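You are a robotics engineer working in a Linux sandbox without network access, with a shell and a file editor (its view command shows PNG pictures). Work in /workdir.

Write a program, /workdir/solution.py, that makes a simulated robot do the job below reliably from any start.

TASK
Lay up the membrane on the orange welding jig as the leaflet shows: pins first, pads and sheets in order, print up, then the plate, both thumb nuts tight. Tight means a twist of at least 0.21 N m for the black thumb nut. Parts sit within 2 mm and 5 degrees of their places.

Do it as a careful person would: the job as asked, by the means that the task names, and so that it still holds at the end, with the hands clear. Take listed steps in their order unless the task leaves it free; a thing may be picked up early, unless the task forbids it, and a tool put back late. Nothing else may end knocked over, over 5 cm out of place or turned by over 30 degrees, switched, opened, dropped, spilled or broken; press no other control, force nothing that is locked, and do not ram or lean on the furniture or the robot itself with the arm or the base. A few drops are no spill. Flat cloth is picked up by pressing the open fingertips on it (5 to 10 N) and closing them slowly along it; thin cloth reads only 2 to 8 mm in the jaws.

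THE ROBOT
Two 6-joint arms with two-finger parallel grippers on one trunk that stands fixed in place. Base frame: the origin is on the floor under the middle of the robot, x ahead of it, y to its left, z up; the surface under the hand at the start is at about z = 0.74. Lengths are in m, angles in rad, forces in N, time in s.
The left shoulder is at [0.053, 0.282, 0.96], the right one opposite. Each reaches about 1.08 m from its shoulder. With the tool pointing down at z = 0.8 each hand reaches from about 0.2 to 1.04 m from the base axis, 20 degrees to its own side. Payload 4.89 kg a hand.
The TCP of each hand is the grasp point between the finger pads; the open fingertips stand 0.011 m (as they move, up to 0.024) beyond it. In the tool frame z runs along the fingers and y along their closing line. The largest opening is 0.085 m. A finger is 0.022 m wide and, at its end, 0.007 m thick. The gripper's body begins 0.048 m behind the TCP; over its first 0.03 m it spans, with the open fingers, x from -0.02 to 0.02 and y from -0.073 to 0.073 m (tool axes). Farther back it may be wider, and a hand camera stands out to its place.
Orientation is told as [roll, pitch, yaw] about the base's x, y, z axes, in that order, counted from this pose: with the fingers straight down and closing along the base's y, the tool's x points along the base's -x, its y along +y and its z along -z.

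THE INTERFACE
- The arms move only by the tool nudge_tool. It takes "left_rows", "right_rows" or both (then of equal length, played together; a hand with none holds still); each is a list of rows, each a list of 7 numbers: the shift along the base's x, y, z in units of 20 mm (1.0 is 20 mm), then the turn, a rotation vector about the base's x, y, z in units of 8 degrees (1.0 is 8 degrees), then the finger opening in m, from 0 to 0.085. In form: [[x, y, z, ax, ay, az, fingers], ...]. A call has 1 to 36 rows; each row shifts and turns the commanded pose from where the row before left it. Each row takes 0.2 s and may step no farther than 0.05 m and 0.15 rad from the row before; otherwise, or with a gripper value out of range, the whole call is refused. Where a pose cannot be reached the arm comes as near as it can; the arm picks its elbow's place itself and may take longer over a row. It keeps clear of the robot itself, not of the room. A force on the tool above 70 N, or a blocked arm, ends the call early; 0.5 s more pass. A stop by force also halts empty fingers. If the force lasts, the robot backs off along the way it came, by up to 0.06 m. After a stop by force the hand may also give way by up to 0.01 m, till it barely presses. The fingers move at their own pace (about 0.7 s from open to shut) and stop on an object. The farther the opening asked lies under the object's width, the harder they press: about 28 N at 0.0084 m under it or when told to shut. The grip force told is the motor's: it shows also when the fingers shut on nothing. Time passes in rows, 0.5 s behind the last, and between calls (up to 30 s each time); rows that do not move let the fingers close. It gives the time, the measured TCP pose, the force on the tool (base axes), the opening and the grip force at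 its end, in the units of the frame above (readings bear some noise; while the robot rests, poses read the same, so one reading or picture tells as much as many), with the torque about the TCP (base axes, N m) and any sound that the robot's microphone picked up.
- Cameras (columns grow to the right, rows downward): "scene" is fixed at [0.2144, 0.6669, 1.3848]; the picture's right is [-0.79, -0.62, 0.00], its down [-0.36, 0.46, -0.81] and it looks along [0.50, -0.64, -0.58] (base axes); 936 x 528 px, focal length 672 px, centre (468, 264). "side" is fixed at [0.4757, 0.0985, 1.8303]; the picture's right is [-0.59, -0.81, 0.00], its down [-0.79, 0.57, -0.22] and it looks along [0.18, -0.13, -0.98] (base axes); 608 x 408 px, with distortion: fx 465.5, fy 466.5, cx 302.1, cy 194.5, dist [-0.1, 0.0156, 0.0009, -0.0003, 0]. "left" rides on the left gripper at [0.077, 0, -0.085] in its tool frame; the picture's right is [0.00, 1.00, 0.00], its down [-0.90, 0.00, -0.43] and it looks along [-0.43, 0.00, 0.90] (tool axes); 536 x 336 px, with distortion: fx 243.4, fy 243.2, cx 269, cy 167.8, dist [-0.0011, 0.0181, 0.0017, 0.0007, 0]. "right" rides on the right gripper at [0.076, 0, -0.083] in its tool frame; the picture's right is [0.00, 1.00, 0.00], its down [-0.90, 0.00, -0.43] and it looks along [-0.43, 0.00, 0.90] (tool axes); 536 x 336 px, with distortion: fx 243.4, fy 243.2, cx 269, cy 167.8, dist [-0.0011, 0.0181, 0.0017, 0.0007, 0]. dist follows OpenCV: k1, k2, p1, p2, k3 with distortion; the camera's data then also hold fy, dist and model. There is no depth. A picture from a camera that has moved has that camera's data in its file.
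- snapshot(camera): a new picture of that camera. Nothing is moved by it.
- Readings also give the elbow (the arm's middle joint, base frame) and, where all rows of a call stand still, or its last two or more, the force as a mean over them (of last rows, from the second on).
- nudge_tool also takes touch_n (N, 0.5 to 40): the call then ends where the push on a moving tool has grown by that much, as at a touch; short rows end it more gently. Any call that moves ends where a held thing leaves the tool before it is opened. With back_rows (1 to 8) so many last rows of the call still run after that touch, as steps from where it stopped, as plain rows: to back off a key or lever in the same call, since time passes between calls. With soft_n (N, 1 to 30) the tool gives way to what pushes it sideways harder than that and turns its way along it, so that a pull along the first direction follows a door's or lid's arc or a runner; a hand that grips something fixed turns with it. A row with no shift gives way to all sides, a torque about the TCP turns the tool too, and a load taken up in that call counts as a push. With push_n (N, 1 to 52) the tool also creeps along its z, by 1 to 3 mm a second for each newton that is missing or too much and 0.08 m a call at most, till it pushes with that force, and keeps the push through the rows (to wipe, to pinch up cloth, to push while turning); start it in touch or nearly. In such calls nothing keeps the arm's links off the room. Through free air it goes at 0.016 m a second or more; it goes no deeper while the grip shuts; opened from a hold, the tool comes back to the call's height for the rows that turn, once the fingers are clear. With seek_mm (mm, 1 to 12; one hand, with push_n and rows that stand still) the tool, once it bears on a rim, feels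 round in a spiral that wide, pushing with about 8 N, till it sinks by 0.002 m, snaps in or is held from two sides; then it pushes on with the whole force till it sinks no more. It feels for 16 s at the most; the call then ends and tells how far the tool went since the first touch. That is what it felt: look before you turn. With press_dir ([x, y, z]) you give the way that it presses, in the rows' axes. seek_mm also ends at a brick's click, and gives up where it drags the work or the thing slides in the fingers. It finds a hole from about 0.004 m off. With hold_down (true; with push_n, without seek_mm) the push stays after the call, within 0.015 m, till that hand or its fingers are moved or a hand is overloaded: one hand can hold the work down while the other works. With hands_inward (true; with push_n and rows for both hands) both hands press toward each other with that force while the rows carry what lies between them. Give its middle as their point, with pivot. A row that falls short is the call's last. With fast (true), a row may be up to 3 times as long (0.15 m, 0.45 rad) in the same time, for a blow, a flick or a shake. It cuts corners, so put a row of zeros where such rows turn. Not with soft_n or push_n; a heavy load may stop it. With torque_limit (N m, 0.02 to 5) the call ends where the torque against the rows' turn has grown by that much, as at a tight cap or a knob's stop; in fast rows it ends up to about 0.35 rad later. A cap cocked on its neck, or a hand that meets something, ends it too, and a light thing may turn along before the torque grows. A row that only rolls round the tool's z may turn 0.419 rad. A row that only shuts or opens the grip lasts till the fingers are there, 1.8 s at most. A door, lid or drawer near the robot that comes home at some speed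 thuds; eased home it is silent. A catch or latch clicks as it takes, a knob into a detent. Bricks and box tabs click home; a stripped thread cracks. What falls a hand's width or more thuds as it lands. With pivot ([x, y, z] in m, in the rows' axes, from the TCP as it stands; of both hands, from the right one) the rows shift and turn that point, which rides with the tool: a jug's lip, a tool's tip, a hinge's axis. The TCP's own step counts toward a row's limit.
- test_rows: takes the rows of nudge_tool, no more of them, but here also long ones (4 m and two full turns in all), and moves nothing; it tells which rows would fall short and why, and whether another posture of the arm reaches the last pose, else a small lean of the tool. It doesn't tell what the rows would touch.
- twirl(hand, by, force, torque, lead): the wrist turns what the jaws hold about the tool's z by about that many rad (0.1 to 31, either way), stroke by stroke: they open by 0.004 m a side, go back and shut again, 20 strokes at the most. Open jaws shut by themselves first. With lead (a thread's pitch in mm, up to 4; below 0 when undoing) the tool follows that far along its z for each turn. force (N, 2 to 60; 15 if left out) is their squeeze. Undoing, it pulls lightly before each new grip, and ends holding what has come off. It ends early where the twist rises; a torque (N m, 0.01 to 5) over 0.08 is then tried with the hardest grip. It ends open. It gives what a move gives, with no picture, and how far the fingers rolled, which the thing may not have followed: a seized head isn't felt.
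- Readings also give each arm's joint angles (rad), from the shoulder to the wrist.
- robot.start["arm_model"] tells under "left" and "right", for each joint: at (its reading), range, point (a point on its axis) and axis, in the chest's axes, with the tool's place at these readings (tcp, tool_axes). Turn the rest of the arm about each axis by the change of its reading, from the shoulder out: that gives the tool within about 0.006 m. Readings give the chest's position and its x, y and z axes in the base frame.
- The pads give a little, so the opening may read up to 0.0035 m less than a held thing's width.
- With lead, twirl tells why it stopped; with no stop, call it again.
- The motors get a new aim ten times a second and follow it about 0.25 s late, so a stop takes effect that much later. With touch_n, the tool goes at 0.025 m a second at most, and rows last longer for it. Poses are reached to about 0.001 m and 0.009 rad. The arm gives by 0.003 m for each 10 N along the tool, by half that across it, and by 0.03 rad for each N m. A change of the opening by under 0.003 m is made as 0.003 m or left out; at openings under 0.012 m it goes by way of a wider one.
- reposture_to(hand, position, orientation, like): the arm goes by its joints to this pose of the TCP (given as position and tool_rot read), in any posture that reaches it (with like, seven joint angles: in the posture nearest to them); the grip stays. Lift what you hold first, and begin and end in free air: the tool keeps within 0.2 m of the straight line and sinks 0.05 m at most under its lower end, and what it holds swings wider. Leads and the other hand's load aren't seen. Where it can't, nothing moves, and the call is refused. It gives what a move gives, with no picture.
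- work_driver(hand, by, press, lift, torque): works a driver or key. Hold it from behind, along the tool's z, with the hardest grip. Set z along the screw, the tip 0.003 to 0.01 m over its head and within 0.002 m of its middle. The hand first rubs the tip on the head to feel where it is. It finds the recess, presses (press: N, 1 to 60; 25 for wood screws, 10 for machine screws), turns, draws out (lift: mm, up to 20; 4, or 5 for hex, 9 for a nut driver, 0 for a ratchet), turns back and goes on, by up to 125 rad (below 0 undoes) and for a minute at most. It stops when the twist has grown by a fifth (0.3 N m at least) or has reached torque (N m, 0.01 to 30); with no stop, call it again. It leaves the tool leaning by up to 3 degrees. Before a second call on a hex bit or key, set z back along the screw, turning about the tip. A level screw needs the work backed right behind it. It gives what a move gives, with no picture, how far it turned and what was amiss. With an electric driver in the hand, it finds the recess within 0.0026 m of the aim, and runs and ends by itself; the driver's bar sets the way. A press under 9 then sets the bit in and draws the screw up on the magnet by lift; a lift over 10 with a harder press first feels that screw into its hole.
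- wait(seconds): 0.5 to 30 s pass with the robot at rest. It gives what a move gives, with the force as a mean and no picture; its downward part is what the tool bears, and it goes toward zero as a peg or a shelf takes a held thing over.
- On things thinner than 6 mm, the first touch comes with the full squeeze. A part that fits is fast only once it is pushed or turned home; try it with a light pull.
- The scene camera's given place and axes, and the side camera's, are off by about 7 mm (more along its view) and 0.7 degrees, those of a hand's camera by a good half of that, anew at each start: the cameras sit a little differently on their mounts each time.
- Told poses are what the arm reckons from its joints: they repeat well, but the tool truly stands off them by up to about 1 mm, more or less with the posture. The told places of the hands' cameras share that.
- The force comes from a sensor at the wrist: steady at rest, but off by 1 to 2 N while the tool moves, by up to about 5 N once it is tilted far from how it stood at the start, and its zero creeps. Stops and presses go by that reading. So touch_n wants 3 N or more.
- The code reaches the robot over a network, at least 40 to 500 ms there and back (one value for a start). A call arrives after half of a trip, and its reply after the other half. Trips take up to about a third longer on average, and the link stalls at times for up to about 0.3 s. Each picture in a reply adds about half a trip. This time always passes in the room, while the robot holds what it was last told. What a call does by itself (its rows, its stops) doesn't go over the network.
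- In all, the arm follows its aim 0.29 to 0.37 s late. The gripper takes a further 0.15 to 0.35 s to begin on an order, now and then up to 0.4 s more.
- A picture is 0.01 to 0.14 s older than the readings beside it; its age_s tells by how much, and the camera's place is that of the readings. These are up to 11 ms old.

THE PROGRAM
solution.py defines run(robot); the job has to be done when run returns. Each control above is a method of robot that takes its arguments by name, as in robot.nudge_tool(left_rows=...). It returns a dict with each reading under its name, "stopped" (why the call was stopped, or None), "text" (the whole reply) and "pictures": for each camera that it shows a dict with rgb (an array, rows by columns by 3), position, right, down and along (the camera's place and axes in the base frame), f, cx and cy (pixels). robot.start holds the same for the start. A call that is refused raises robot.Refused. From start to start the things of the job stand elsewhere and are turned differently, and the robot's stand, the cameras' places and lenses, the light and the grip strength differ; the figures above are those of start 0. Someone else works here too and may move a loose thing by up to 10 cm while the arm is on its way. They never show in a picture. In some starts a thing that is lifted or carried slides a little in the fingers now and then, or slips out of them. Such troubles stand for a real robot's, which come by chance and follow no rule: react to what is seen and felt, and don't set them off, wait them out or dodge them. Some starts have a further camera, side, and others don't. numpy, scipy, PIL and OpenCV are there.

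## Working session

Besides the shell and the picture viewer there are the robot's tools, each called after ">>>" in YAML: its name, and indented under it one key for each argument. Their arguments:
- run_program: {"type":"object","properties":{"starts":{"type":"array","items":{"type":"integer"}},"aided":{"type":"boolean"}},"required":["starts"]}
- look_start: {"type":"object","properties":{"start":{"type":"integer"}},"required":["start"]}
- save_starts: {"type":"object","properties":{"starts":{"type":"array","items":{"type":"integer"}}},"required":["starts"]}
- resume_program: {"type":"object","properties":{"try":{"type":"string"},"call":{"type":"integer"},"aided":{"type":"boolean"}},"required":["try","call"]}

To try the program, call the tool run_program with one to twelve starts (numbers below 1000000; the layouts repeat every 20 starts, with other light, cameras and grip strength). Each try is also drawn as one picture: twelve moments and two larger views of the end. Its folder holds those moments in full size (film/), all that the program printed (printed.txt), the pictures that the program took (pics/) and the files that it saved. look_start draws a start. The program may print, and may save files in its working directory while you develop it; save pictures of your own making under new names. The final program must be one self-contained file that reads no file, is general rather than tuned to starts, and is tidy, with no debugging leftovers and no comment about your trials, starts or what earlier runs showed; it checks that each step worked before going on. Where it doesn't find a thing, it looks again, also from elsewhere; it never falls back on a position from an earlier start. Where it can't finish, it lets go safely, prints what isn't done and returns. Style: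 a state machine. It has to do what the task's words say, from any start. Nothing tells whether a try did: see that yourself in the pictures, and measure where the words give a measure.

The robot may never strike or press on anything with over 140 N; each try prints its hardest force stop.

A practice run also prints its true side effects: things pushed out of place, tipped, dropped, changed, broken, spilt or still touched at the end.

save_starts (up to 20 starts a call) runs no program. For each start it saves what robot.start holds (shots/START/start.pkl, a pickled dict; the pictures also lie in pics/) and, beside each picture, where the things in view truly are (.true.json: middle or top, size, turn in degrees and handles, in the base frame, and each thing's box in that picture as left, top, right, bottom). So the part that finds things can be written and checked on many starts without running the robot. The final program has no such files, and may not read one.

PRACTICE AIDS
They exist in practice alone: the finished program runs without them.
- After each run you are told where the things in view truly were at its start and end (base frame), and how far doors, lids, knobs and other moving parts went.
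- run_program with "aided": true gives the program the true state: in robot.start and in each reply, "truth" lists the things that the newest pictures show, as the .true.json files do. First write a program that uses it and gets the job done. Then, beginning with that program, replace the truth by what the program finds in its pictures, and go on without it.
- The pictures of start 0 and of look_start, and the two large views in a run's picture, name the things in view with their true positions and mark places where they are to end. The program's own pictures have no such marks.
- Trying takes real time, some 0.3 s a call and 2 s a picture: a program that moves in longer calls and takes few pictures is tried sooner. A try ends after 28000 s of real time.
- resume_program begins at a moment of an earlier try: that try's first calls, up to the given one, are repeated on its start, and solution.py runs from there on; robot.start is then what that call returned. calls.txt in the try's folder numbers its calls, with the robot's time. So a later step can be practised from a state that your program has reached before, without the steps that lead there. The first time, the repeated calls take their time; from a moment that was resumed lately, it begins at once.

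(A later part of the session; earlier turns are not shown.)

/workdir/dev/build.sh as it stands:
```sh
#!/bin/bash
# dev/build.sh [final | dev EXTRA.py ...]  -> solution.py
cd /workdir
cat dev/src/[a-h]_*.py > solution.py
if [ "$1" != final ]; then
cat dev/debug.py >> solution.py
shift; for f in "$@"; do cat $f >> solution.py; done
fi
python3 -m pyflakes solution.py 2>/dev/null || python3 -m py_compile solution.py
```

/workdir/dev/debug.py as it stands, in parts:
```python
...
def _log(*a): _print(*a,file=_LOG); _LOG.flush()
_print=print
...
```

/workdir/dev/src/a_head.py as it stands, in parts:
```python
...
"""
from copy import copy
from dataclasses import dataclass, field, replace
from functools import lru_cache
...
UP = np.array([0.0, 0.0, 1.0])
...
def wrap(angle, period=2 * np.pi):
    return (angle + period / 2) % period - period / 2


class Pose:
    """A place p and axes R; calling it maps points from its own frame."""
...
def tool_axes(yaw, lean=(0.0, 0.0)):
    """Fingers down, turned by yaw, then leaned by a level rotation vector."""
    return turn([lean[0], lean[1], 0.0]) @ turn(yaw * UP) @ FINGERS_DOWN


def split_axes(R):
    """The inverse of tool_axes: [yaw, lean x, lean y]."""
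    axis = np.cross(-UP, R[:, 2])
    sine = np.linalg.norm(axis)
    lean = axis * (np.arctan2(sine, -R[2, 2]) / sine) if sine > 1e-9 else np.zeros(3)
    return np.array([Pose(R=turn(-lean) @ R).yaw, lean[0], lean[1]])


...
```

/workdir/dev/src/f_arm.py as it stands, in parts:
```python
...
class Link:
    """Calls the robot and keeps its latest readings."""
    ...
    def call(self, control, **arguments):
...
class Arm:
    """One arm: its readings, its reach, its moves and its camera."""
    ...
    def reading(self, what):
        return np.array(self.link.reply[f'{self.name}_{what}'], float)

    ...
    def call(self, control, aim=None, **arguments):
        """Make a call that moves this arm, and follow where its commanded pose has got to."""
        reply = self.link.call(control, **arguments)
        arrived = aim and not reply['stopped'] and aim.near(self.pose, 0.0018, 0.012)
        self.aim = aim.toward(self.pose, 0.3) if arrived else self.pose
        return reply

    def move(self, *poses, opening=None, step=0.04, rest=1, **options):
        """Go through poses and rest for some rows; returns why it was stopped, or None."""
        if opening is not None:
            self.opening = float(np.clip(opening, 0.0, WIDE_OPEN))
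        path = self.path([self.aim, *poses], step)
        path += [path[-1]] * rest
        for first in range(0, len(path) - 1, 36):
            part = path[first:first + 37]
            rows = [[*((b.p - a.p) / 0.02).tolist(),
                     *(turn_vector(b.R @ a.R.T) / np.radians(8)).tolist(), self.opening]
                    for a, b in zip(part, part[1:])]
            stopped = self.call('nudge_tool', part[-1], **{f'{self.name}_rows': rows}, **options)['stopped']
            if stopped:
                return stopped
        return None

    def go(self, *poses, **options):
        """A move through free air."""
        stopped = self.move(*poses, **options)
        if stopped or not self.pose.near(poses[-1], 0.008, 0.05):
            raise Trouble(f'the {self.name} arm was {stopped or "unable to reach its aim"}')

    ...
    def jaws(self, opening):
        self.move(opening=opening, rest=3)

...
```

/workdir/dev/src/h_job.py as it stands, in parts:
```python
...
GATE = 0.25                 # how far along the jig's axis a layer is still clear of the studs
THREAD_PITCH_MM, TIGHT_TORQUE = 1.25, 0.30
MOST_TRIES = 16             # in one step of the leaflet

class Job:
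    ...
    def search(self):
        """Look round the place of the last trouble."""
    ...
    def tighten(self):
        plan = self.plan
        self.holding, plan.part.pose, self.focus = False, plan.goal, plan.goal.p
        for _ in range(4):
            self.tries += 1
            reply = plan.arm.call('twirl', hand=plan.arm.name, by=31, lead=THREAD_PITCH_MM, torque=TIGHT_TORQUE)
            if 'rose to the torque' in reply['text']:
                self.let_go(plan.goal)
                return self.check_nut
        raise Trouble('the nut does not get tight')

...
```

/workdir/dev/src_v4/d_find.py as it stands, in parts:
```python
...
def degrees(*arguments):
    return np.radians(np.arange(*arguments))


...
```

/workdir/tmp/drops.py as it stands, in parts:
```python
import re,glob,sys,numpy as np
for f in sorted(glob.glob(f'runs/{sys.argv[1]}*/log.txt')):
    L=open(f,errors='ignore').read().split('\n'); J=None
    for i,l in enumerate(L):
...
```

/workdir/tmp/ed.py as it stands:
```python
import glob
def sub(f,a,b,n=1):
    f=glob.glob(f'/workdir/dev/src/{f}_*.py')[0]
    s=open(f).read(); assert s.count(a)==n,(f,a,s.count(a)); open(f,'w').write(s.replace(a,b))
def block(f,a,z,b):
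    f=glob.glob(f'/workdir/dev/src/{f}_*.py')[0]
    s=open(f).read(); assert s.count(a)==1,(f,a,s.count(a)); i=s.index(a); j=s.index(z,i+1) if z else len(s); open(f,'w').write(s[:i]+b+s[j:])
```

>>> resume_program:
  try: "022_start201"
  call: 367
  aided: true

```text
start 201: the program ran to its end; ended at 1157 s after 124 calls; force stops 0; side effects: none; picture: runs/023_start201/film.png
truly, at the start (base frame, m): silicone pad middle [0.632, 0.314, 0.769], turned -89.0 degrees; green circuit sheet middle [0.714, -0.278, 0.768], turned -91.0 degrees; yellow spacer sheet middle [0.714, 0.31, 0.768], turned -89.0 degrees; white circuit sheet middle [0.55, -0.276, 0.768], turned -91.0 degrees; blue face sheet middle [0.55, 0.312, 0.768], turned -89.0 degrees; silicone pad middle [0.632, -0.28, 0.769], turned -91.0 degrees; pressure plate middle [0.76, 0.015, 0.744], turned -92.0 degrees; register pin middle [0.68, 0.059, 0.758], turned -90.0 degrees; register pin middle [0.702, 0.025, 0.754], turned 26.0 degrees; register pin middle [0.488, -0.024, 0.754], turned -21.0 degrees; black thumb nut middle [0.805, 0.235, 0.749], turned 113.0 degrees; black thumb nut middle [0.399, -0.318, 0.749], turned -126.0 degrees; keycap middle [0.567, 0.52, 0.751], turned -85.0 degrees
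truly, at the end (base frame, m): silicone pad middle [0.57, 0.017, 0.776], turned -90.0 degrees; green circuit sheet middle [0.57, 0.017, 0.771], turned -90.0 degrees; yellow spacer sheet middle [0.57, 0.017, 0.772], turned -90.0 degrees; white circuit sheet middle [0.57, 0.017, 0.773], turned -90.0 degrees; blue face sheet middle [0.571, 0.017, 0.774], turned -90.0 degrees; silicone pad middle [0.57, 0.017, 0.769], turned -90.0 degrees; pressure plate middle [0.57, 0.017, 0.782], turned -90.0 degrees; register pin middle [0.582, 0.099, 0.77], turned -110.0 degrees; register pin middle [0.558, 0.099, 0.77], turned 36.0 degrees; register pin middle [0.57, -0.065, 0.77], turned -81.0 degrees; black thumb nut middle [0.57, 0.125, 0.794], turned 65.0 degrees; black thumb nut middle [0.57, -0.091, 0.794], turned 113.0 degrees; keycap middle [0.567, 0.52, 0.751], turned -85.0 degrees; keycap middle [0.565, 0.574, 0.751], turned -91.0 degrees; keycap middle [0.614, 0.522, 0.751], turned -91.0 degrees; keycap middle [0.565, 0.624, 0.751], turned -93.0 degrees
left -1 0.0293 [(-0.6, 0.0, 63.0), (-1.8, 0.16, 63.0), (-2.7, 0.07, 63.0), (-4.0, -0.03, 63.0), (-4.9, -0.02, 62.0), (-5.9, 0.0, 62.0), (-7.0, 0.08, 62.0), (-8.1, 0.04, 62.0), (-9.1, -0.01, 62.0), (-10.0, -0.09, 62.0), (-10.9, 0.1, 62.0), (-11.7, 0.13, 62.0)]
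right -1 0.0296 [(-0.7, 0.08, 109.0), (-1.7, 0.02, 108.0), (-2.7, 0.16, 107.0), (-3.8, 0.12, 106.0), (-4.8, 0.04, 105.0), (-5.8, 0.11, 104.0), (-6.8, 0.02, 104.0), (-7.9, 0.1, 103.0), (-9.1, 0.06, 103.0), (-10.1, 0.1, 102.0), (-11.2, -0.05, 102.0), (-11.8, -0.08, 102.0)]
left 1 0.0296 [(0.7, -0.2, 62.0), (1.6, -0.34, 63.0), (2.9, -0.18, 63.0), (3.8, -0.19, 63.0), (4.9, -0.39, 64.0), (5.8, -0.18, 64.0), (7.2, -0.14, 64.0), (8.1, -0.33, 65.0), (9.0, -0.26, 65.0), (10.0, -0.12, 65.0), (11.1, -0.14, 65.0), (12.1, -0.19, 65.0)]
right 1 0.0293 [(0.9, -0.1, 103.0), (1.7, -0.25, 103.0), (2.9, -0.08, 105.0), (4.1, -0.21, 106.0), (4.8, -0.28, 106.0), (6.1, -0.23, 107.0), (6.9, -0.26, 108.0), (8.3, -0.02, 109.0), (8.9, -0.15, 110.0), (10.2, -0.08, 111.0), (11.0, -0.11, 112.0), (11.9, -0.14, 113.0)]
```

```bash
cd /workdir; grep "nudge_tool" runs/023_start201/log.txt | sed -e 's/nudge_tool//' -e 's/{}//' | awk '{$1="";print}' | sed -e 's/p=\[[^]]*\]//' | cut -c1-130; grep -n "twirl" dev/e6.py | head; ls runs
```

```text
 l n=11  rot=[-0.003, 0.002, -0.004] F=[-1.4, -0.9, -1.0] T=[0.12, -0.19, 0.01] w=0.0464 0.0
 l n=8  rot=[-0.003, 0.002, -0.004] F=[-1.6, -1.9, -0.6] T=[0.27, -0.22, 0.02] w=0.0464 0.1
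 l n=3  rot=[0.003, -0.002, 0.003] F=[-0.8, -0.9, -0.7] T=[0.08, -0.27, -0.04] w=0.03 35.2
 l n=3  rot=[0.003, -0.002, 0.003] F=[-1.6, 0.2, -0.4] T=[-0.1, -0.22, 0.09] w=0.03 34.9
 l n=5  rot=[0.004, -0.003, -0.01] F=[-1.1, -1.8, 1.6] T=[0.48, -0.2, 0.09] w=0.03 34.9
 l n=5  rot=[0.004, 0.0, -0.031] F=[-2.5, -0.5, 3.8] T=[0.09, -0.19, 0.25] w=0.03 35.0
 l n=5  rot=[0.0, 0.005, -0.047] F=[-1.7, -0.4, 3.4] T=[0.03, -0.15, 0.16] w=0.0296 35.2
 l n=5  rot=[-0.002, -0.002, -0.07] F=[0.0, -2.2, 1.5] T=[0.32, -0.23, 0.06] w=0.0296 34.5
 l n=5  rot=[0.003, 0.0, -0.086] F=[-1.8, 1.8, 2.9] T=[0.51, -0.12, 0.07] w=0.0296 34.7
 l n=5  rot=[0.004, 0.0, -0.103] F=[-2.1, 2.6, 2.7] T=[0.04, -0.16, 0.09] w=0.0296 35.0
 l n=5  rot=[0.004, 0.0, -0.122] F=[-2.5, 2.9, 4.4] T=[0.2, -0.11, 0.17] w=0.0296 35.3
 l n=5  rot=[0.002, 0.004, -0.141] F=[-2.7, 3.3, 4.1] T=[0.27, -0.12, 0.13] w=0.0296 35.2
 l n=5  rot=[-0.002, 0.001, -0.159] F=[-1.9, 3.2, 4.1] T=[0.46, -0.12, 0.08] w=0.0293 34.4
 l n=5  rot=[0.002, 0.003, -0.175] F=[-1.6, 2.4, 2.3] T=[0.13, -0.13, 0.0] w=0.0293 34.3
 l n=5  rot=[-0.004, 0.0, -0.19] F=[-2.3, 3.5, 3.9] T=[0.3, -0.13, 0.19] w=0.0293 34.4
 l n=5  rot=[0.0, 0.002, -0.204] F=[-2.3, 2.9, 3.8] T=[0.4, -0.08, 0.22] w=0.0293 34.5
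 l n=3  rot=[0.002, 0.003, -0.206] F=[-1.2, -1.3, -0.7] T=[0.17, -0.16, 0.0] w=0.046 0.0
 l n=4  rot=[-0.007, -0.005, -0.005] F=[-1.2, -1.1, -1.1] T=[0.14, -0.16, -0.01] w=0.046 0.1
 l n=11  rot=[-0.002, 0.009, -0.007] F=[-0.8, -1.5, -1.1] T=[0.22, -0.11, -0.01] w=0.046 0.1
 r n=11  rot=[-0.002, 0.002, 0.002] F=[-0.2, 0.7, -0.2] T=[-0.07, -0.07, -0.04] w=0.046 0.0
 r n=8  rot=[-0.002, 0.002, 0.002] F=[0.0, 1.1, 0.5] T=[-0.16, -0.03, -0.05] w=0.046 0.1
 r n=3  rot=[-0.002, 0.002, 0.006] F=[0.5, 2.3, 0.3] T=[-0.3, -0.1, 0.14] w=0.0296 34.7
 r n=3  rot=[-0.002, 0.002, 0.007] F=[0.6, 2.3, 0.5] T=[-0.16, -0.13, 0.19] w=0.0293 34.7
 r n=5  rot=[0.002, -0.002, -0.012] F=[0.2, 5.8, 0.4] T=[-0.06, 0.02, 0.27] w=0.0296 34.6
 r n=5  rot=[0.003, -0.006, -0.029] F=[-0.7, 4.6, 1.8] T=[-0.32, 0.07, 0.21] w=0.0296 34.9
 r n=5  rot=[0.002, 0.0, -0.047] F=[0.2, 5.3, 0.2] T=[-0.08, -0.09, 0.35] w=0.0296 35.1
 r n=5  rot=[0.003, 0.0, -0.067] F=[-1.0, 4.4, 1.0] T=[0.18, -0.13, 0.31] w=0.0296 34.8
 r n=5  rot=[0.0, -0.002, -0.084] F=[-2.2, 4.1, 2.1] T=[0.25, -0.13, 0.23] w=0.0296 35.1
 r n=5  rot=[0.002, -0.002, -0.101] F=[0.0, 5.3, 0.3] T=[-0.26, -0.01, 0.3] w=0.0296 34.6
 r n=5  rot=[0.0, 0.004, -0.119] F=[-1.6, 4.0, 3.7] T=[-0.02, 0.09, 0.21] w=0.0296 34.8
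 r n=5  rot=[-0.002, -0.003, -0.138] F=[-1.2, 4.8, 1.0] T=[0.16, -0.11, 0.29] w=0.0296 34.9
 r n=5  rot=[0.002, 0.0, -0.159] F=[1.2, 7.0, 0.2] T=[-0.18, 0.08, 0.25] w=0.0296 34.9
 r n=5  rot=[0.004, 0.0, -0.176] F=[1.4, 7.5, 0.2] T=[-0.01, -0.17, 0.29] w=0.0296 34.9
 r n=5  rot=[0.002, -0.002, -0.196] F=[0.4, 6.8, 0.0] T=[0.33, -0.19, 0.14] w=0.0296 34.4
 r n=5  rot=[0.0, 0.003, -0.206] F=[0.4, 6.3, 0.2] T=[0.26, -0.08, 0.11] w=0.0296 34.9
 r n=3  rot=[0.0, 0.002, -0.206] F=[-0.1, 0.7, 0.0] T=[-0.1, -0.04, -0.03] w=0.0456 0.1
 r n=4  rot=[-0.01, -0.004, -0.014] F=[0.1, 0.8, -0.6] T=[-0.1, 0.0, -0.05] w=0.0456 0.1
 r n=11  rot=[0.009, 0.009, 0.002] F=[0.1, 1.7, -0.1] T=[-0.23, -0.01, -0.04] w=0.0456 0.1
 l n=11  rot=[0.0, -0.002, 0.002] F=[-1.4, -0.2, -0.8] T=[0.03, -0.18, 0.01] w=0.046 0.1
 l n=7  rot=[-0.002, -0.002, 0.002] F=[-1.0, -0.9, -0.4] T=[0.12, -0.15, 0.0] w=0.046 0.0
 l n=3  rot=[0.0, -0.003, 0.002] F=[-1.8, 0.5, -0.2] T=[-0.19, -0.15, 0.07] w=0.03 35.3
 l n=3  rot=[0.0, -0.003, 0.002] F=[-2.0, 0.8, 1.0] T=[0.05, -0.07, 0.13] w=0.03 34.9
 l n=5  rot=[0.0, 0.004, 0.012] F=[-1.1, -0.6, -0.8] T=[-0.2, -0.18, -0.07] w=0.03 34.5
 l n=5  rot=[0.002, 0.005, 0.028] F=[-2.8, 0.7, -0.7] T=[0.39, -0.11, -0.21] w=0.03 35.1
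 l n=5  rot=[-0.001, 0.0, 0.051] F=[-3.7, 2.6, -0.3] T=[-0.16, -0.08, -0.05] w=0.03 34.4
 l n=5  rot=[0.002, 0.002, 0.067] F=[-2.8, 4.5, -0.7] T=[0.28, -0.06, -0.06] w=0.03 34.8
 l n=5  rot=[0.005, 0.002, 0.085] F=[-1.9, 2.7, -0.7] T=[0.29, -0.17, -0.26] w=0.03 34.9
 l n=5  rot=[0.002, -0.006, 0.101] F=[-1.2, 2.9, -0.8] T=[0.14, -0.1, -0.05] w=0.03 34.7
 l n=5  rot=[0.002, -0.003, 0.125] F=[-0.9, 3.1, -0.8] T=[0.03, -0.1, -0.01] w=0.03 34.7
 l n=5  rot=[0.0, 0.0, 0.142] F=[2.3, 3.4, -0.7] T=[0.43, -0.26, -0.2] w=0.03 35.2
 l n=5  rot=[0.003, -0.001, 0.157] F=[-0.8, 5.5, -0.9] T=[0.05, -0.25, -0.13] w=0.03 34.5
 l n=5  rot=[0.002, 0.002, 0.174] F=[1.2, 5.2, -0.6] T=[0.34, -0.08, 0.01] w=0.03 34.6
 l n=5  rot=[0.002, 0.0, 0.194] F=[-1.4, 6.9, -0.7] T=[0.38, -0.12, -0.01] w=0.0296 34.8
 l n=5  rot=[0.007, -0.002, 0.211] F=[0.1, 7.3, -0.8] T=[0.58, -0.14, -0.06] w=0.0296 35.1
 l n=3  rot=[0.007, -0.002, 0.213] F=[-1.4, -1.3, -0.8] T=[0.18, -0.19, 0.01] w=0.0468 0.0
 l n=3  rot=[-0.002, 0.0, 0.004] F=[-1.2, -1.4, -1.9] T=[0.19, -0.17, 0.0] w=0.0468 0.1
 l n=11  rot=[-0.007, 0.005, -0.004] F=[-1.2, -1.9, -1.5] T=[0.28, -0.17, 0.01] w=0.0468 0.0
 r n=11  rot=[-0.005, -0.003, 0.0] F=[0.2, 0.6, -0.2] T=[-0.07, 0.0, -0.05] w=0.0456 0.0
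 r n=7  rot=[-0.004, -0.003, 0.0] F=[0.2, 1.3, 0.3] T=[-0.17, 0.01, -0.05] w=0.0456 0.1
 r n=3  rot=[0.0, -0.003, -0.002] F=[0.1, 3.1, 0.2] T=[0.26, 0.07, -0.16] w=0.0293 35.2
 r n=3  rot=[0.0, -0.003, -0.003] F=[-0.5, 4.0, 1.2] T=[-0.38, -0.06, -0.08] w=0.0293 34.9
 r n=5  rot=[0.004, -0.004, 0.016] F=[2.7, 5.8, 0.2] T=[-0.05, 0.03, -0.18] w=0.0293 34.7
 r n=5  rot=[0.0, 0.002, 0.03] F=[-0.1, 5.5, 0.2] T=[-0.08, -0.09, -0.33] w=0.0293 35.2
 r n=5  rot=[0.005, 0.002, 0.05] F=[0.4, 6.9, 0.3] T=[-0.39, -0.08, -0.16] w=0.0293 34.6
 r n=5  rot=[-0.001, 0.002, 0.072] F=[0.2, 6.3, 0.2] T=[-0.26, -0.07, -0.29] w=0.0293 34.8
 r n=5  rot=[0.002, 0.002, 0.084] F=[0.5, 5.5, 0.4] T=[0.24, 0.07, -0.36] w=0.0293 35.2
 r n=5  rot=[0.001, -0.005, 0.107] F=[0.1, 5.8, 0.3] T=[0.29, 0.12, -0.31] w=0.0293 35.2
 r n=5  rot=[0.0, 0.0, 0.12] F=[0.2, 5.9, 0.0] T=[-0.04, -0.06, -0.34] w=0.0293 35.0
 r n=5  rot=[0.005, 0.002, 0.144] F=[0.0, 6.9, -0.4] T=[-0.27, -0.14, -0.1] w=0.0293 34.6
 r n=5  rot=[-0.002, 0.002, 0.155] F=[-0.1, 6.5, 0.2] T=[-0.28, -0.15, -0.23] w=0.0293 34.7
 r n=5  rot=[-0.002, -0.005, 0.178] F=[-0.3, 7.5, -0.2] T=[0.09, 0.01, -0.16] w=0.0293 35.0
 r n=5  rot=[0.0, -0.002, 0.192] F=[0.9, 10.0, -0.4] T=[-0.2, -0.13, -0.19] w=0.0293 34.5
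 r n=5  rot=[0.002, 0.0, 0.208] F=[-0.4, 7.2, 0.2] T=[0.12, -0.03, -0.22] w=0.0293 34.5
 r n=3  rot=[0.002, 0.002, 0.209] F=[-0.1, 1.1, 0.0] T=[-0.14, -0.04, -0.02] w=0.0464 0.1
 r n=3  rot=[-0.005, 0.005, 0.007] F=[-0.1, 1.1, -0.5] T=[-0.15, -0.04, -0.06] w=0.0464 0.1
 r n=11  rot=[0.011, 0.004, 0.0] F=[0.2, 1.2, -0.3] T=[-0.15, 0.02, -0.03] w=0.0464 0.1
23:            b.last=robot.twirl(hand=h,by=31,lead=1.25,torque=0.3); b.sync(h); b.note(h,'twirl'); full(b); b.snap(h); b.tell('nut')
002_start11
003_start1
004_start1
005_start1
006_start5
007_start1
008_start1
009_start25
009_start28
009_start30
009_start36
010_start20
010_start21
010_start22
010_start23
010_start24
010_start26
010_start27
010_start29
010_start31
010_start32
010_start34
010_start50
011_start41
011_start47
011_start52
012_start41
013_start41
013_start47
013_start51
013_start52
013_start53
013_start54
013_start55
013_start57
014_start52
014_start53
014_start61
014_start67
014_start71
014_start72
014_start73
014_start74
015_start72
016_start81
016_start87
016_start88
016_start91
016_start92
016_start93
016_start94
016_start97
017_start3
018_start103
018_start105
018_start106
018_start108
018_start116
018_start53
019_start104
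019_start108
019_start110
019_start116
019_start121
019_start125
019_start126
019_start129
019_start132
019_start139
020_start139
021_start141
021_start142
021_start143
021_start147
021_start151
021_start152
021_start153
021_start154
021_start155
021_start157
022_start200
022_start201
022_start202
022_start203
022_start204
022_start205
022_start206
022_start207
022_start208
022_start209
023_start201
```

```bash
cd /workdir; cat > dev/m3.py <<'EOF'

def run(robot):
    link=Link(robot); np.set_printoptions(precision=3,suppress=True)
    def yaw(y):
        link.call('snapshot',camera='scene')
        T=[q for q in link.reply.get('truth',[]) if 'nut' in q['name'] and abs(q['centre'][1]-y)<0.01]
        return T and T[0]['yaw']
    def tell(r): return ' | '.join(l for l in r['text'].split('\n') if not l.startswith(('left_','right_','chest','time_s','truth')) and 'joints allow' not in l)[:200]
    # left: ever higher torques
    arm=Arm(link,'left'); y=0.125; home=arm.pose; p=np.array([0.57,y,0.8155])
    arm.go(Pose(p+0.06*UP,tool_axes(0)),opening=0.046); arm.go(Pose(p,tool_axes(0)),step=0.01)
    _print('left yaw',yaw(y))
    for t in (0.21,0.3,0.3,0.3,0.35,0.4,0.5,0.6,0.8,1.2):
        r=arm.call('twirl',hand='left',by=6,lead=1.25,torque=t); _print(t,yaw(y),tell(r))
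    arm.jaws(0.046); arm.go(Pose(p+0.08*UP,tool_axes(0))); arm.go(home)
    # right: back and forth with readings
    arm=Arm(link,'right'); y=-0.091; p=np.array([0.5697,y+0.0004,0.8155])
    arm.go(Pose(p+0.06*UP,tool_axes(0)),opening=0.046); arm.go(Pose(p,tool_axes(np.radians(-5))),step=0.01); arm.move(rest=3); t0=arm.reading('wrist_torque')[2]
    arm.jaws(0.018); a=-5
    for sense,n in ((1,8),(-1,11)):
        for k in range(n):
            ts=[]
            for j in range(8):
                a+=sense*2; arm.move(Pose(p,tool_axes(np.radians(a))),rest=0); ts.append(arm.reading('wrist_torque')[2]-t0)
            _print(a,yaw(y),round(np.mean(ts),3),round(np.std(ts),3),arm.width)
    arm.jaws(0.046); arm.go(Pose(p+0.08*UP,tool_axes(0)))
EOF
dev/build.sh dev dev/m3.py
```

```text
(no output)
```

>>> resume_program:
  try: "022_start201"
  call: 367
  aided: true

```text
start 201: the program ran to its end; ended at 1411 s after 203 calls; force stops 0; side effects: none; picture: runs/024_start201/film.png
truly, at the start (base frame, m): silicone pad middle [0.632, 0.314, 0.769], turned -89.0 degrees; green circuit sheet middle [0.714, -0.278, 0.768], turned -91.0 degrees; yellow spacer sheet middle [0.714, 0.31, 0.768], turned -89.0 degrees; white circuit sheet middle [0.55, -0.276, 0.768], turned -91.0 degrees; blue face sheet middle [0.55, 0.312, 0.768], turned -89.0 degrees; silicone pad middle [0.632, -0.28, 0.769], turned -91.0 degrees; pressure plate middle [0.76, 0.015, 0.744], turned -92.0 degrees; register pin middle [0.68, 0.059, 0.758], turned -90.0 degrees; register pin middle [0.702, 0.025, 0.754], turned 26.0 degrees; register pin middle [0.488, -0.024, 0.754], turned -21.0 degrees; black thumb nut middle [0.805, 0.235, 0.749], turned 113.0 degrees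; black thumb nut middle [0.399, -0.318, 0.749], turned -126.0 degrees; keycap middle [0.567, 0.52, 0.751], turned -85.0 degrees
truly, at the end (base frame, m): silicone pad middle [0.57, 0.017, 0.776], turned -90.0 degrees; green circuit sheet middle [0.57, 0.017, 0.771], turned -90.0 degrees; yellow spacer sheet middle [0.57, 0.017, 0.772], turned -90.0 degrees; white circuit sheet middle [0.57, 0.017, 0.773], turned -90.0 degrees; blue face sheet middle [0.571, 0.017, 0.774], turned -90.0 degrees; silicone pad middle [0.57, 0.017, 0.769], turned -90.0 degrees; pressure plate middle [0.57, 0.017, 0.782], turned -90.0 degrees; register pin middle [0.582, 0.099, 0.77], turned -110.0 degrees; register pin middle [0.558, 0.099, 0.77], turned 36.0 degrees; register pin middle [0.57, -0.065, 0.77], turned -81.0 degrees; black thumb nut middle [0.57, 0.125, 0.794], turned 55.0 degrees; black thumb nut middle [0.57, -0.091, 0.794], turned 95.0 degrees; keycap middle [0.567, 0.52, 0.751], turned -85.0 degrees; keycap middle [0.565, 0.574, 0.751], turned -91.0 degrees; keycap middle [0.614, 0.522, 0.751], turned -91.0 degrees; keycap middle [0.565, 0.624, 0.751], turned -93.0 degrees
left yaw 63.0
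0.21 69.0 fingers rolled: 0.0 | strokes: 2 | stopped: the twist at the wrist rose to the torque asked for
0.3 66.0 fingers rolled: 0.0 | strokes: 2 | stopped: the twist at the wrist rose to the torque asked for
0.3 62.0 fingers rolled: 0.0 | strokes: 2 | stopped: the twist at the wrist rose to the torque asked for
0.3 60.0 fingers rolled: 0.0 | strokes: 2 | stopped: the twist at the wrist rose to the torque asked for
0.35 57.0 fingers rolled: 0.0 | strokes: 2 | stopped: the twist at the wrist rose to the torque asked for
0.4 55.0 fingers rolled: 0.0 | strokes: 2 | stopped: the twist at the wrist rose to the torque asked for
0.5 53.0 fingers rolled: 2.478 | strokes: 5 | stopped: the twist at the wrist rose to the torque asked for
0.6 55.0 fingers rolled: 3.508 | strokes: 5 | stopped: the twist at the wrist rose to the torque asked for
0.8 53.0 fingers rolled: 3.526 | strokes: 5 | stopped: the twist at the wrist rose to the torque asked for
1.2 55.0 fingers rolled: 2.286 | strokes: 5 | stopped: it turns too hard, or the strokes slip, at about 0.61 N m
11 116.0 -0.197 0.056 0.0289
27 131.0 -0.112 0.067 0.0293
43 147.0 -0.058 0.016 0.0293
59 163.0 -0.041 0.009 0.0293
75 179.0 -0.038 0.004 0.0293
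91 -165.0 -0.038 0.008 0.0289
107 -149.0 -0.038 0.01 0.0289
123 -132.0 -0.044 0.009 0.0289
107 -149.0 0.028 0.004 0.0289
91 -165.0 0.028 0.008 0.0289
75 179.0 0.025 0.009 0.0289
59 164.0 0.029 0.008 0.0289
43 148.0 0.025 0.007 0.0289
27 132.0 0.053 0.024 0.0289
11 117.0 0.165 0.067 0.0289
-5 103.0 0.382 0.075 0.0293
-21 97.0 0.454 0.059 0.03
-37 97.0 0.239 0.066 0.0293
-53 95.0 0.446 0.068 0.03
```

```bash
cd /workdir; cat > dev/m3.py <<'EOF'

def run(robot):
    link=Link(robot); np.set_printoptions(precision=3,suppress=True); rng=np.random.default_rng(1)
    def nuts():
        link.call('snapshot',camera='scene')
        return [q for q in link.reply.get('truth',[]) if 'nut' in q['name']]
    def yaw(y):
        T=[q for q in nuts() if abs(q['centre'][1]-y)<0.01]
        return T[0]['yaw'] if T else np.nan
    def tell(r): return ' | '.join(l for l in r['text'].split('\n') if not l.startswith(('left_','right_','chest','time_s','truth')) and 'joints allow' not in l)[:200]
    N=sorted(nuts(),key=lambda q:-q['centre'][1])
    for name,q in zip(('left','right'),N):
        arm=Arm(link,name); home=arm.pose; x,y,_=q['centre']; p=np.array([x,y,0.8155]); y0=q['yaw']
        rel=lambda: round(float(np.degrees(wrap(np.radians(y0-yaw(y))))))
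        arm.go(Pose(p+0.06*UP,tool_axes(0)),opening=0.046); arm.go(Pose(p,tool_axes(0)),step=0.01)
        ends={0.3:[],0.4:[],0.5:[]}
        for k in range(21):
            t=(0.3,0.4,0.5)[k%3]
            arm.jaws(0.046); arm.go(Pose(p,tool_axes(rng.uniform(-.5,.5)))); arm.jaws(0.018)
            a=split_axes(arm.aim.R)[0]; arm.move(Pose(p,tool_axes(a+rng.uniform(1.0,2.0))))
            if k%2: arm.jaws(0.046)
            r=arm.call('twirl',hand=name,by=31,lead=1.25,torque=t); ends[t].append(rel()); _log(t,ends[t][-1],tell(r))
            if 'rose to' not in r['text']: _print(t,tell(r))
        _print(name,'further than the job left it, degrees',ends)
        arm.jaws(0.046); arm.go(Pose(p,tool_axes(0))); t0=arm.reading('wrist_torque')[2]; arm.jaws(0.018); a=70
        arm.move(Pose(p,tool_axes(np.radians(a)))); arm.jaws(0.046); arm.jaws(0.018); out=[]
        for k in range(22):
            ts=[]
            for j in range(8):
                a-=0.5 if k>3 else 1; arm.move(Pose(p,tool_axes(np.radians(a))),rest=0); ts.append(arm.reading('wrist_torque')[2]-t0)
            out.append((rel(),round(float(np.mean(ts)),2)))
        _print(name,'curve',out,arm.reading('gripper_force'))
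        arm.jaws(0.046); arm.go(Pose(p+0.08*UP,tool_axes(0))); arm.go(home)
EOF
dev/build.sh dev dev/m3.py
```

```text
(no output)
```

>>> resume_program:
  try: "022_start201"
  call: 367
  aided: true

```text
start 201: the program crashed; ended at 1924 s after 345 calls; force stops 0; side effects: none; picture: runs/025_start201/film.png
truly, at the start (base frame, m): silicone pad middle [0.632, 0.314, 0.769], turned -89.0 degrees; green circuit sheet middle [0.714, -0.278, 0.768], turned -91.0 degrees; yellow spacer sheet middle [0.714, 0.31, 0.768], turned -89.0 degrees; white circuit sheet middle [0.55, -0.276, 0.768], turned -91.0 degrees; blue face sheet middle [0.55, 0.312, 0.768], turned -89.0 degrees; silicone pad middle [0.632, -0.28, 0.769], turned -91.0 degrees; pressure plate middle [0.76, 0.015, 0.744], turned -92.0 degrees; register pin middle [0.68, 0.059, 0.758], turned -90.0 degrees; register pin middle [0.702, 0.025, 0.754], turned 26.0 degrees; register pin middle [0.488, -0.024, 0.754], turned -21.0 degrees; black thumb nut middle [0.805, 0.235, 0.749], turned 113.0 degrees; black thumb nut middle [0.399, -0.318, 0.749], turned -126.0 degrees; keycap middle [0.567, 0.52, 0.751], turned -85.0 degrees
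truly, at the end (base frame, m): silicone pad middle [0.57, 0.017, 0.776], turned -90.0 degrees; green circuit sheet middle [0.57, 0.017, 0.771], turned -90.0 degrees; yellow spacer sheet middle [0.57, 0.017, 0.772], turned -90.0 degrees; white circuit sheet middle [0.57, 0.017, 0.773], turned -90.0 degrees; blue face sheet middle [0.571, 0.017, 0.774], turned -90.0 degrees; silicone pad middle [0.57, 0.017, 0.769], turned -90.0 degrees; pressure plate middle [0.57, 0.017, 0.782], turned -90.0 degrees; black thumb nut middle [0.57, 0.125, 0.794], turned 47.0 degrees; black thumb nut middle [0.57, -0.091, 0.794], turned 110.0 degrees; leaflet middle [0.907, -0.023, 0.873], turned -90.0 degrees; keycap middle [0.567, 0.52, 0.751], turned -85.0 degrees; keycap middle [0.614, 0.522, 0.751], turned -91.0 degrees; keycap middle [0.665, 0.523, 0.751], turned -88.0 degrees
left further than the job left it, degrees {0.3: [3, -4, 8, -7, 9, -7, 9], 0.4: [8, 9, 1, 9, 0, 8, 1], 0.5: [8, 12, 10, 11, 13, 4, 9]}
left curve [(-42, 0.03), (-35, 0.04), (-27, 0.07), (-20, 0.1), (-17, 0.13), (-13, 0.18), (-10, 0.2), (-6, 0.24), (-3, 0.3), (0, 0.33), (3, 0.39), (5, 0.38), (7, 0.36), (8, 0.34), (9, 0.32), (10, 0.29), (11, 0.23), (11, 0.13), (11, 0.15), (12, 0.33), (14, 0.41), (16, 0.47)] 34.8
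Traceback (most recent call last):
  File "solution.py", line 2080, in run
    arm.jaws(0.046); arm.go(Pose(p+0.08*UP,tool_axes(0))); arm.go(home)
                     ~~~~~~^^^^^^^^^^^^^^^^^^^^^^^^^^^^^^
  File "solution.py", line 1196, in go
    raise Trouble(f'the {self.name} arm was {stopped or "unable to reach its aim"}')
<run_path>.Trouble: the left arm was unable to reach its aim
```

```bash
cd /workdir
cat > tmp/e41.py <<'EOF'
from ed import *
sub('a','from copy import copy\n','import re\nfrom copy import copy\n')
sub('h','''THREAD_PITCH_MM, TIGHT_TORQUE = 1.25, 0.30
''','''THREAD_PITCH_MM = 1.25
TIGHT_TORQUE = 0.40         # N m; 0.21 are asked for, and single readings may overstate the twist
SLIP_TORQUE = 0.33          # N m; a nut also counts as tight if weak jaws slip on it at this reading
''')
sub('h','''            if 'rose to the torque' in reply['text']:
''','''            slip = re.search(r'slip, at about (\\d+\\.?\\d*) N m', reply['text'])
            if 'rose to the torque' in reply['text'] or slip and float(slip[1]) >= SLIP_TORQUE:
''')
EOF
cd tmp && python3 e41.py && cd .. && dev/build.sh dev && echo built; grep -h "left_gripper_force\|w=0.04[5-9].* 2[0-9]\.\|w=0.04[5-9].* 3[0-9]\." /dev/null; for d in runs/022*; do echo -n "$d "; grep -o "w=0.04[0-9]* [0-9.]*" $d/log.txt | awk '$2>10{s+=$2;n++; if($2>m)m=$2} END{print s/n, m}'; done; grep -h "twirl" runs/01[3-9]*/log.txt runs/022*/log.txt | grep -o "stopped.*" | cut -c1-90 | sed 's/[0-9.]\+/N/g' | sort | uniq -c
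```

```text
built
runs/022_start200 runs/022_start201 runs/022_start202 runs/022_start203 runs/022_start204 11.0333 11.2
runs/022_start205 19.5167 19.9
runs/022_start206 17.6 18.1
runs/022_start207 runs/022_start208 20.4655 40.4
runs/022_start209 17.7 17.7
      2 stopped: the grip shut on nothing
     48 stopped: the twist at the wrist rose to the torque asked forawk: cmd. line:1: (FILENAME=- FNR=14) fatal: division by zero attempted
awk: cmd. line:1: (FILENAME=- FNR=12) fatal: division by zero attempted
awk: cmd. line:1: (FILENAME=- FNR=19) fatal: division by zero attempted
awk: cmd. line:1: (FILENAME=- FNR=16) fatal: division by zero attempted
awk: cmd. line:1: (FILENAME=- FNR=12) fatal: division by zero attempted
```

```bash
cd /workdir; for r in 202 204; do echo "--- $r"; W=230 tmp/lg 022_start$r "TROUBLE pick" 12 14; done
```

```text
--- 202
   look #96
   confirm True 2 nut [ 0.866  -0.3475  0.7476] tilt 0 yaw 180 -> nut [ 0.8661 -0.3482  0.7472] tilt 0 yaw 180 score 0.84 
   plan nut [ 0.8661 -0.3482  0.7472] tilt 0 yaw 180 right c1.0 o0.044 g[-0.  0. 29.] ang[-20.   0.   0.] -> seat [ 0.62  -0.141  0.785] ang[70.  0.  0.]  cpu 0.3
== 746 step 11 pick
   748 r n=2 {} p=[0.8663,-0.3483,0.8383] rot=[-0.002,0.0,-0.356] F=[0.3,0.0,0.5] T=[0.0,0.06,0.0] w=0.044 0.1 
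   750 r n=3 {} p=[0.8667,-0.3487,0.7852] rot=[0.004,0.004,-0.347] F=[0.1,-0.5,1.2] T=[0.06,0.01,0.0] w=0.044 0.0 
   750 r n=2 {} p=[0.8665,-0.3484,0.7855] rot=[0.004,0.004,-0.347] F=[0.4,-0.6,0.8] T=[0.07,0.07,0.0] w=0.044 0.0 
   752 r n=2 {} p=[0.8665,-0.3484,0.7855] rot=[0.004,0.004,-0.347] F=[0.5,-0.7,1.1] T=[0.1,0.08,0.0] w=0.044 0.2 
   753 r n=2 {} p=[0.8665,-0.3484,0.7855] rot=[0.004,0.004,-0.347] F=[0.3,-0.1,1.1] T=[0.0,0.06,0.0] w=0.044 0.1 
   754 r n=2 {} p=[0.8664,-0.3483,0.7855] rot=[-0.007,-0.003,-0.347] F=[-0.1,-0.4,0.8] T=[0.04,0.01,-0.01] w=0.044 0.1 
   757 r n=11 {'touch_n': 5.0} p=[0.8656,-0.3482,0.7677] rot=[-0.007,-0.003,-0.347] F=[0.1,-0.5,0.7] T=[0.07,0.04,-0.01] w=0.044 0.2 
   758 r n=3 {} p=[0.8664,-0.3473,0.7677] rot=[-0.007,-0.003,-0.356] F=[-0.3,-0.6,0.6] T=[0.09,-0.02,0.0] w=0.0239 0.1 
!! TROUBLE pick the nut is not in the jaws
== 758 step 11 recover
   760 r n=3 {} p=[0.8664,-0.3473,0.7677] rot=[-0.007,-0.003,-0.356] F=[0.2,-0.4,0.5] T=[0.05,0.04,-0.01] w=0.0239 0.1 
   761 r n=3 {} p=[0.8664,-0.3473,0.7677] rot=[-0.007,-0.003,-0.356] F=[-0.1,-0.6,0.8] T=[0.09,0.0,-0.01] w=0.0379 0.0 
   763 r n=6 {} p=[0.8661,-0.3479,0.8388] rot=[-0.007,-0.003,-0.356] F=[0.2,-0.6,-0.3] T=[0.07,0.07,-0.02] w=0.0379 0.1 
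== 763 step 11 search
   765 r n=6 {} p=[0.9214,-0.2814,0.8885] rot=[0.0,0.004,0.251] F=[-0.6,-0.7,0.1] T=[0.09,-0.09,0.01] w=0.0853 0.1 
   look #97
   766 r n=3 {} p=[0.8344,-0.3041,0.8893] rot=[0.0,0.002,0.25] F=[0.3,0.2,0.2] T=[-0.02,0.06,0.0] w=0.0853 0.1 
   look #98
   768 r n=3 {} p=[0.7475,-0.3263,0.8895] rot=[0.005,-0.004,0.25] F=[0.2,0.2,0.0] T=[-0.02,0.04,0.0] w=0.0853 0.0 
   look #99
   769 r n=4 {} p=[0.7724,-0.4233,0.8887] rot=[0.007,-0.002,0.25] F=[0.4,0.3,0.8] T=[-0.04,0.09,-0.01] w=0.0853 0.1 
   look #100
   771 r n=3 {} p=[0.859,-0.4002,0.8895] rot=[0.0,0.005,0.251] F=[0.0,0.2,0.1] T=[-0.03,0.03,-0.01] w=0.0853 0.1 
--- 204
   look #94
   799 r n=4 {} p=[0.8581,-0.0984,0.8411] rot=[0.0,0.201,-1.917] F=[-0.5,-0.7,0.0] T=[0.13,-0.07,0.01] w=0.0848 0.0 
   look #95
   801 r n=2 {} p=[0.8988,-0.1022,0.8407] rot=[-0.002,0.201,-1.917] F=[-0.6,-1.0,0.4] T=[0.14,-0.1,0.03] w=0.0848 0.1 
   look #96
   confirm True 3 nut [ 0.9053 -0.0852  0.7483] tilt 0 yaw 180 -> nut [ 0.9049 -0.0855  0.7485] tilt 0 yaw 180 score 0.60 
   plan nut [ 0.9049 -0.0855  0.7485] tilt 0 yaw 180 right c11.5 o0.044 g[-0. -3. 27.] ang[-110.   11.   -4.] -> rest0.0 [ 0.639 -0.012  0.74 ] ang[30. -6. 10.]  cpu 1.0
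== 801 step 11 pick
   804 r n=2 {} p=[0.9038,-0.0886,0.8404] rot=[0.0,0.202,-1.917] F=[-0.9,-0.9,0.4] T=[0.14,-0.14,0.01] w=0.0448 0.1 
   805 r n=3 {} p=[0.9039,-0.0886,0.7885] rot=[0.0,0.202,-1.917] F=[-0.3,-1.1,0.7] T=[0.16,-0.04,0.03] w=0.0448 0.0 
   808 r n=12 {'touch_n': 5.0} p=[0.9035,-0.0888,0.7673] rot=[0.0,0.202,-1.917] F=[-0.2,-0.6,1.3] T=[0.06,-0.02,0.02] w=0.0448 0.2 
   810 r n=3 {} p=[0.9035,-0.0888,0.7673] rot=[0.0,0.202,-1.917] F=[-0.5,-0.6,1.4] T=[0.07,-0.07,0.01] w=0.024 0.1 
!! TROUBLE pick the nut is not in the jaws
== 810 step 11 recover
   811 r n=3 {} p=[0.9035,-0.0888,0.7673] rot=[0.0,0.202,-1.917] F=[-0.3,-0.7,1.0] T=[0.09,-0.03,0.02] w=0.024 0.1 
   813 r n=3 {} p=[0.9035,-0.0888,0.7673] rot=[0.0,0.202,-1.917] F=[-0.6,-0.7,1.3] T=[0.08,-0.08,0.0] w=0.038 0.0 
   815 r n=6 {} p=[0.9037,-0.089,0.8404] rot=[0.0,0.202,-1.917] F=[-0.4,-0.8,-0.1] T=[0.13,-0.06,0.01] w=0.038 0.0 
== 815 step 11 search
   821 r n=20 {} p=[0.9596,-0.0202,0.8891] rot=[0.073,-0.396,0.236] F=[-0.4,-0.9,0.7] T=[0.15,0.0,0.05] w=0.0852 0.0 
   look #97
   823 r n=4 {} p=[0.8728,-0.0423,0.8894] rot=[0.009,-0.054,0.248] F=[-0.1,-0.9,0.3] T=[0.15,-0.02,0.02] w=0.0852 0.1 
   look #98
   824 r n=3 {} p=[0.785,-0.0648,0.8888] rot=[0.004,-0.002,0.248] F=[-0.5,-0.2,-0.6] T=[0.05,-0.08,0.01] w=0.0852 0.0 
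   look #99
   826 r n=4 {} p=[0.8106,-0.1612,0.8894] rot=[-0.002,0.002,0.248] F=[-0.9,0.8,-0.1] T=[-0.09,-0.13,0.01] w=0.0852 0.1 
   look #100
   828 r n=3 {} p=[0.8974,-0.1396,0.8888] rot=[-0.003,0.005,0.248] F=[-0.4,-0.6,-0.3] T=[0.1,-0.07,0.01] w=0.0852 0.0 
```

```bash
cd /workdir; for r in 202 204; do grep -A40 "TROUBLE pick" runs/022_start$r/log.txt | grep "parts" | head -1 | cut -c1-200; done; for d in runs/022*; do echo -n "$(basename $d) "; grep "feel check" $d/log.txt | awk '{printf "%s ", $4}'; echo; done; grep -h "inhand" runs/022*/log.txt | awk '{print $3}' | sort -n | head -12 | tr '\n' ' '
```

```text
   parts ['nut [ 0.8933 -0.3976  0.7478] tilt 0 yaw 180 '] missing [] cpu 6.1
   parts ['nut [ 0.8235 -0.1069  0.7491] tilt 0 yaw 180 '] missing [] cpu 4.1
022_start200 -0.4 -0.1 -0.1 0.0 -0.1 -0.1 -0.4 -0.4 -0.2 -0.1 0.1 0.1 
022_start201 -0.2 -0.2 0.0 0.0 -0.3 -0.3 -0.5 -0.3 -0.2 -0.3 -0.1 0.1 
022_start202 -0.2 -0.1 -0.2 0.1 0.0 -0.1 0.0 0.0 -0.3 -0.3 -0.1 0.0 
022_start203 0.0 -0.1 -0.4 -0.3 -0.2 -0.3 -0.4 -0.4 -0.4 -0.5 -0.4 -0.1 
022_start204 0.0 -0.3 -0.3 -0.1 -0.1 -0.3 -0.2 -0.4 -0.3 -0.3 -0.1 -0.1 
022_start205 0.1 0.1 -0.2 0.0 0.1 0.0 0.1 0.0 -0.2 -0.1 0.0 0.1 
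022_start206 -0.1 -0.1 -0.2 -0.2 -0.3 -0.3 0.0 -0.3 -0.3 -0.2 0.0 -0.2 
022_start207 -0.1 -0.2 0.0 0.1 -0.3 -0.2 -0.3 -0.3 -0.3 -0.4 -0.1 0.2 
022_start208 -0.4 -0.1 -0.2 -0.1 -0.5 0.0 -0.4 -0.2 -0.3 -0.3 -0.1 -0.0 
022_start209 0.0 0.0 0.0 0.0 -0.2 -0.1 -0.2 -0.1 -0.1 -0.3 0.0 0.0 
0.28 0.32 0.33 0.39 0.39 0.39 0.41 0.42 0.42 0.42 0.42 0.42 
```

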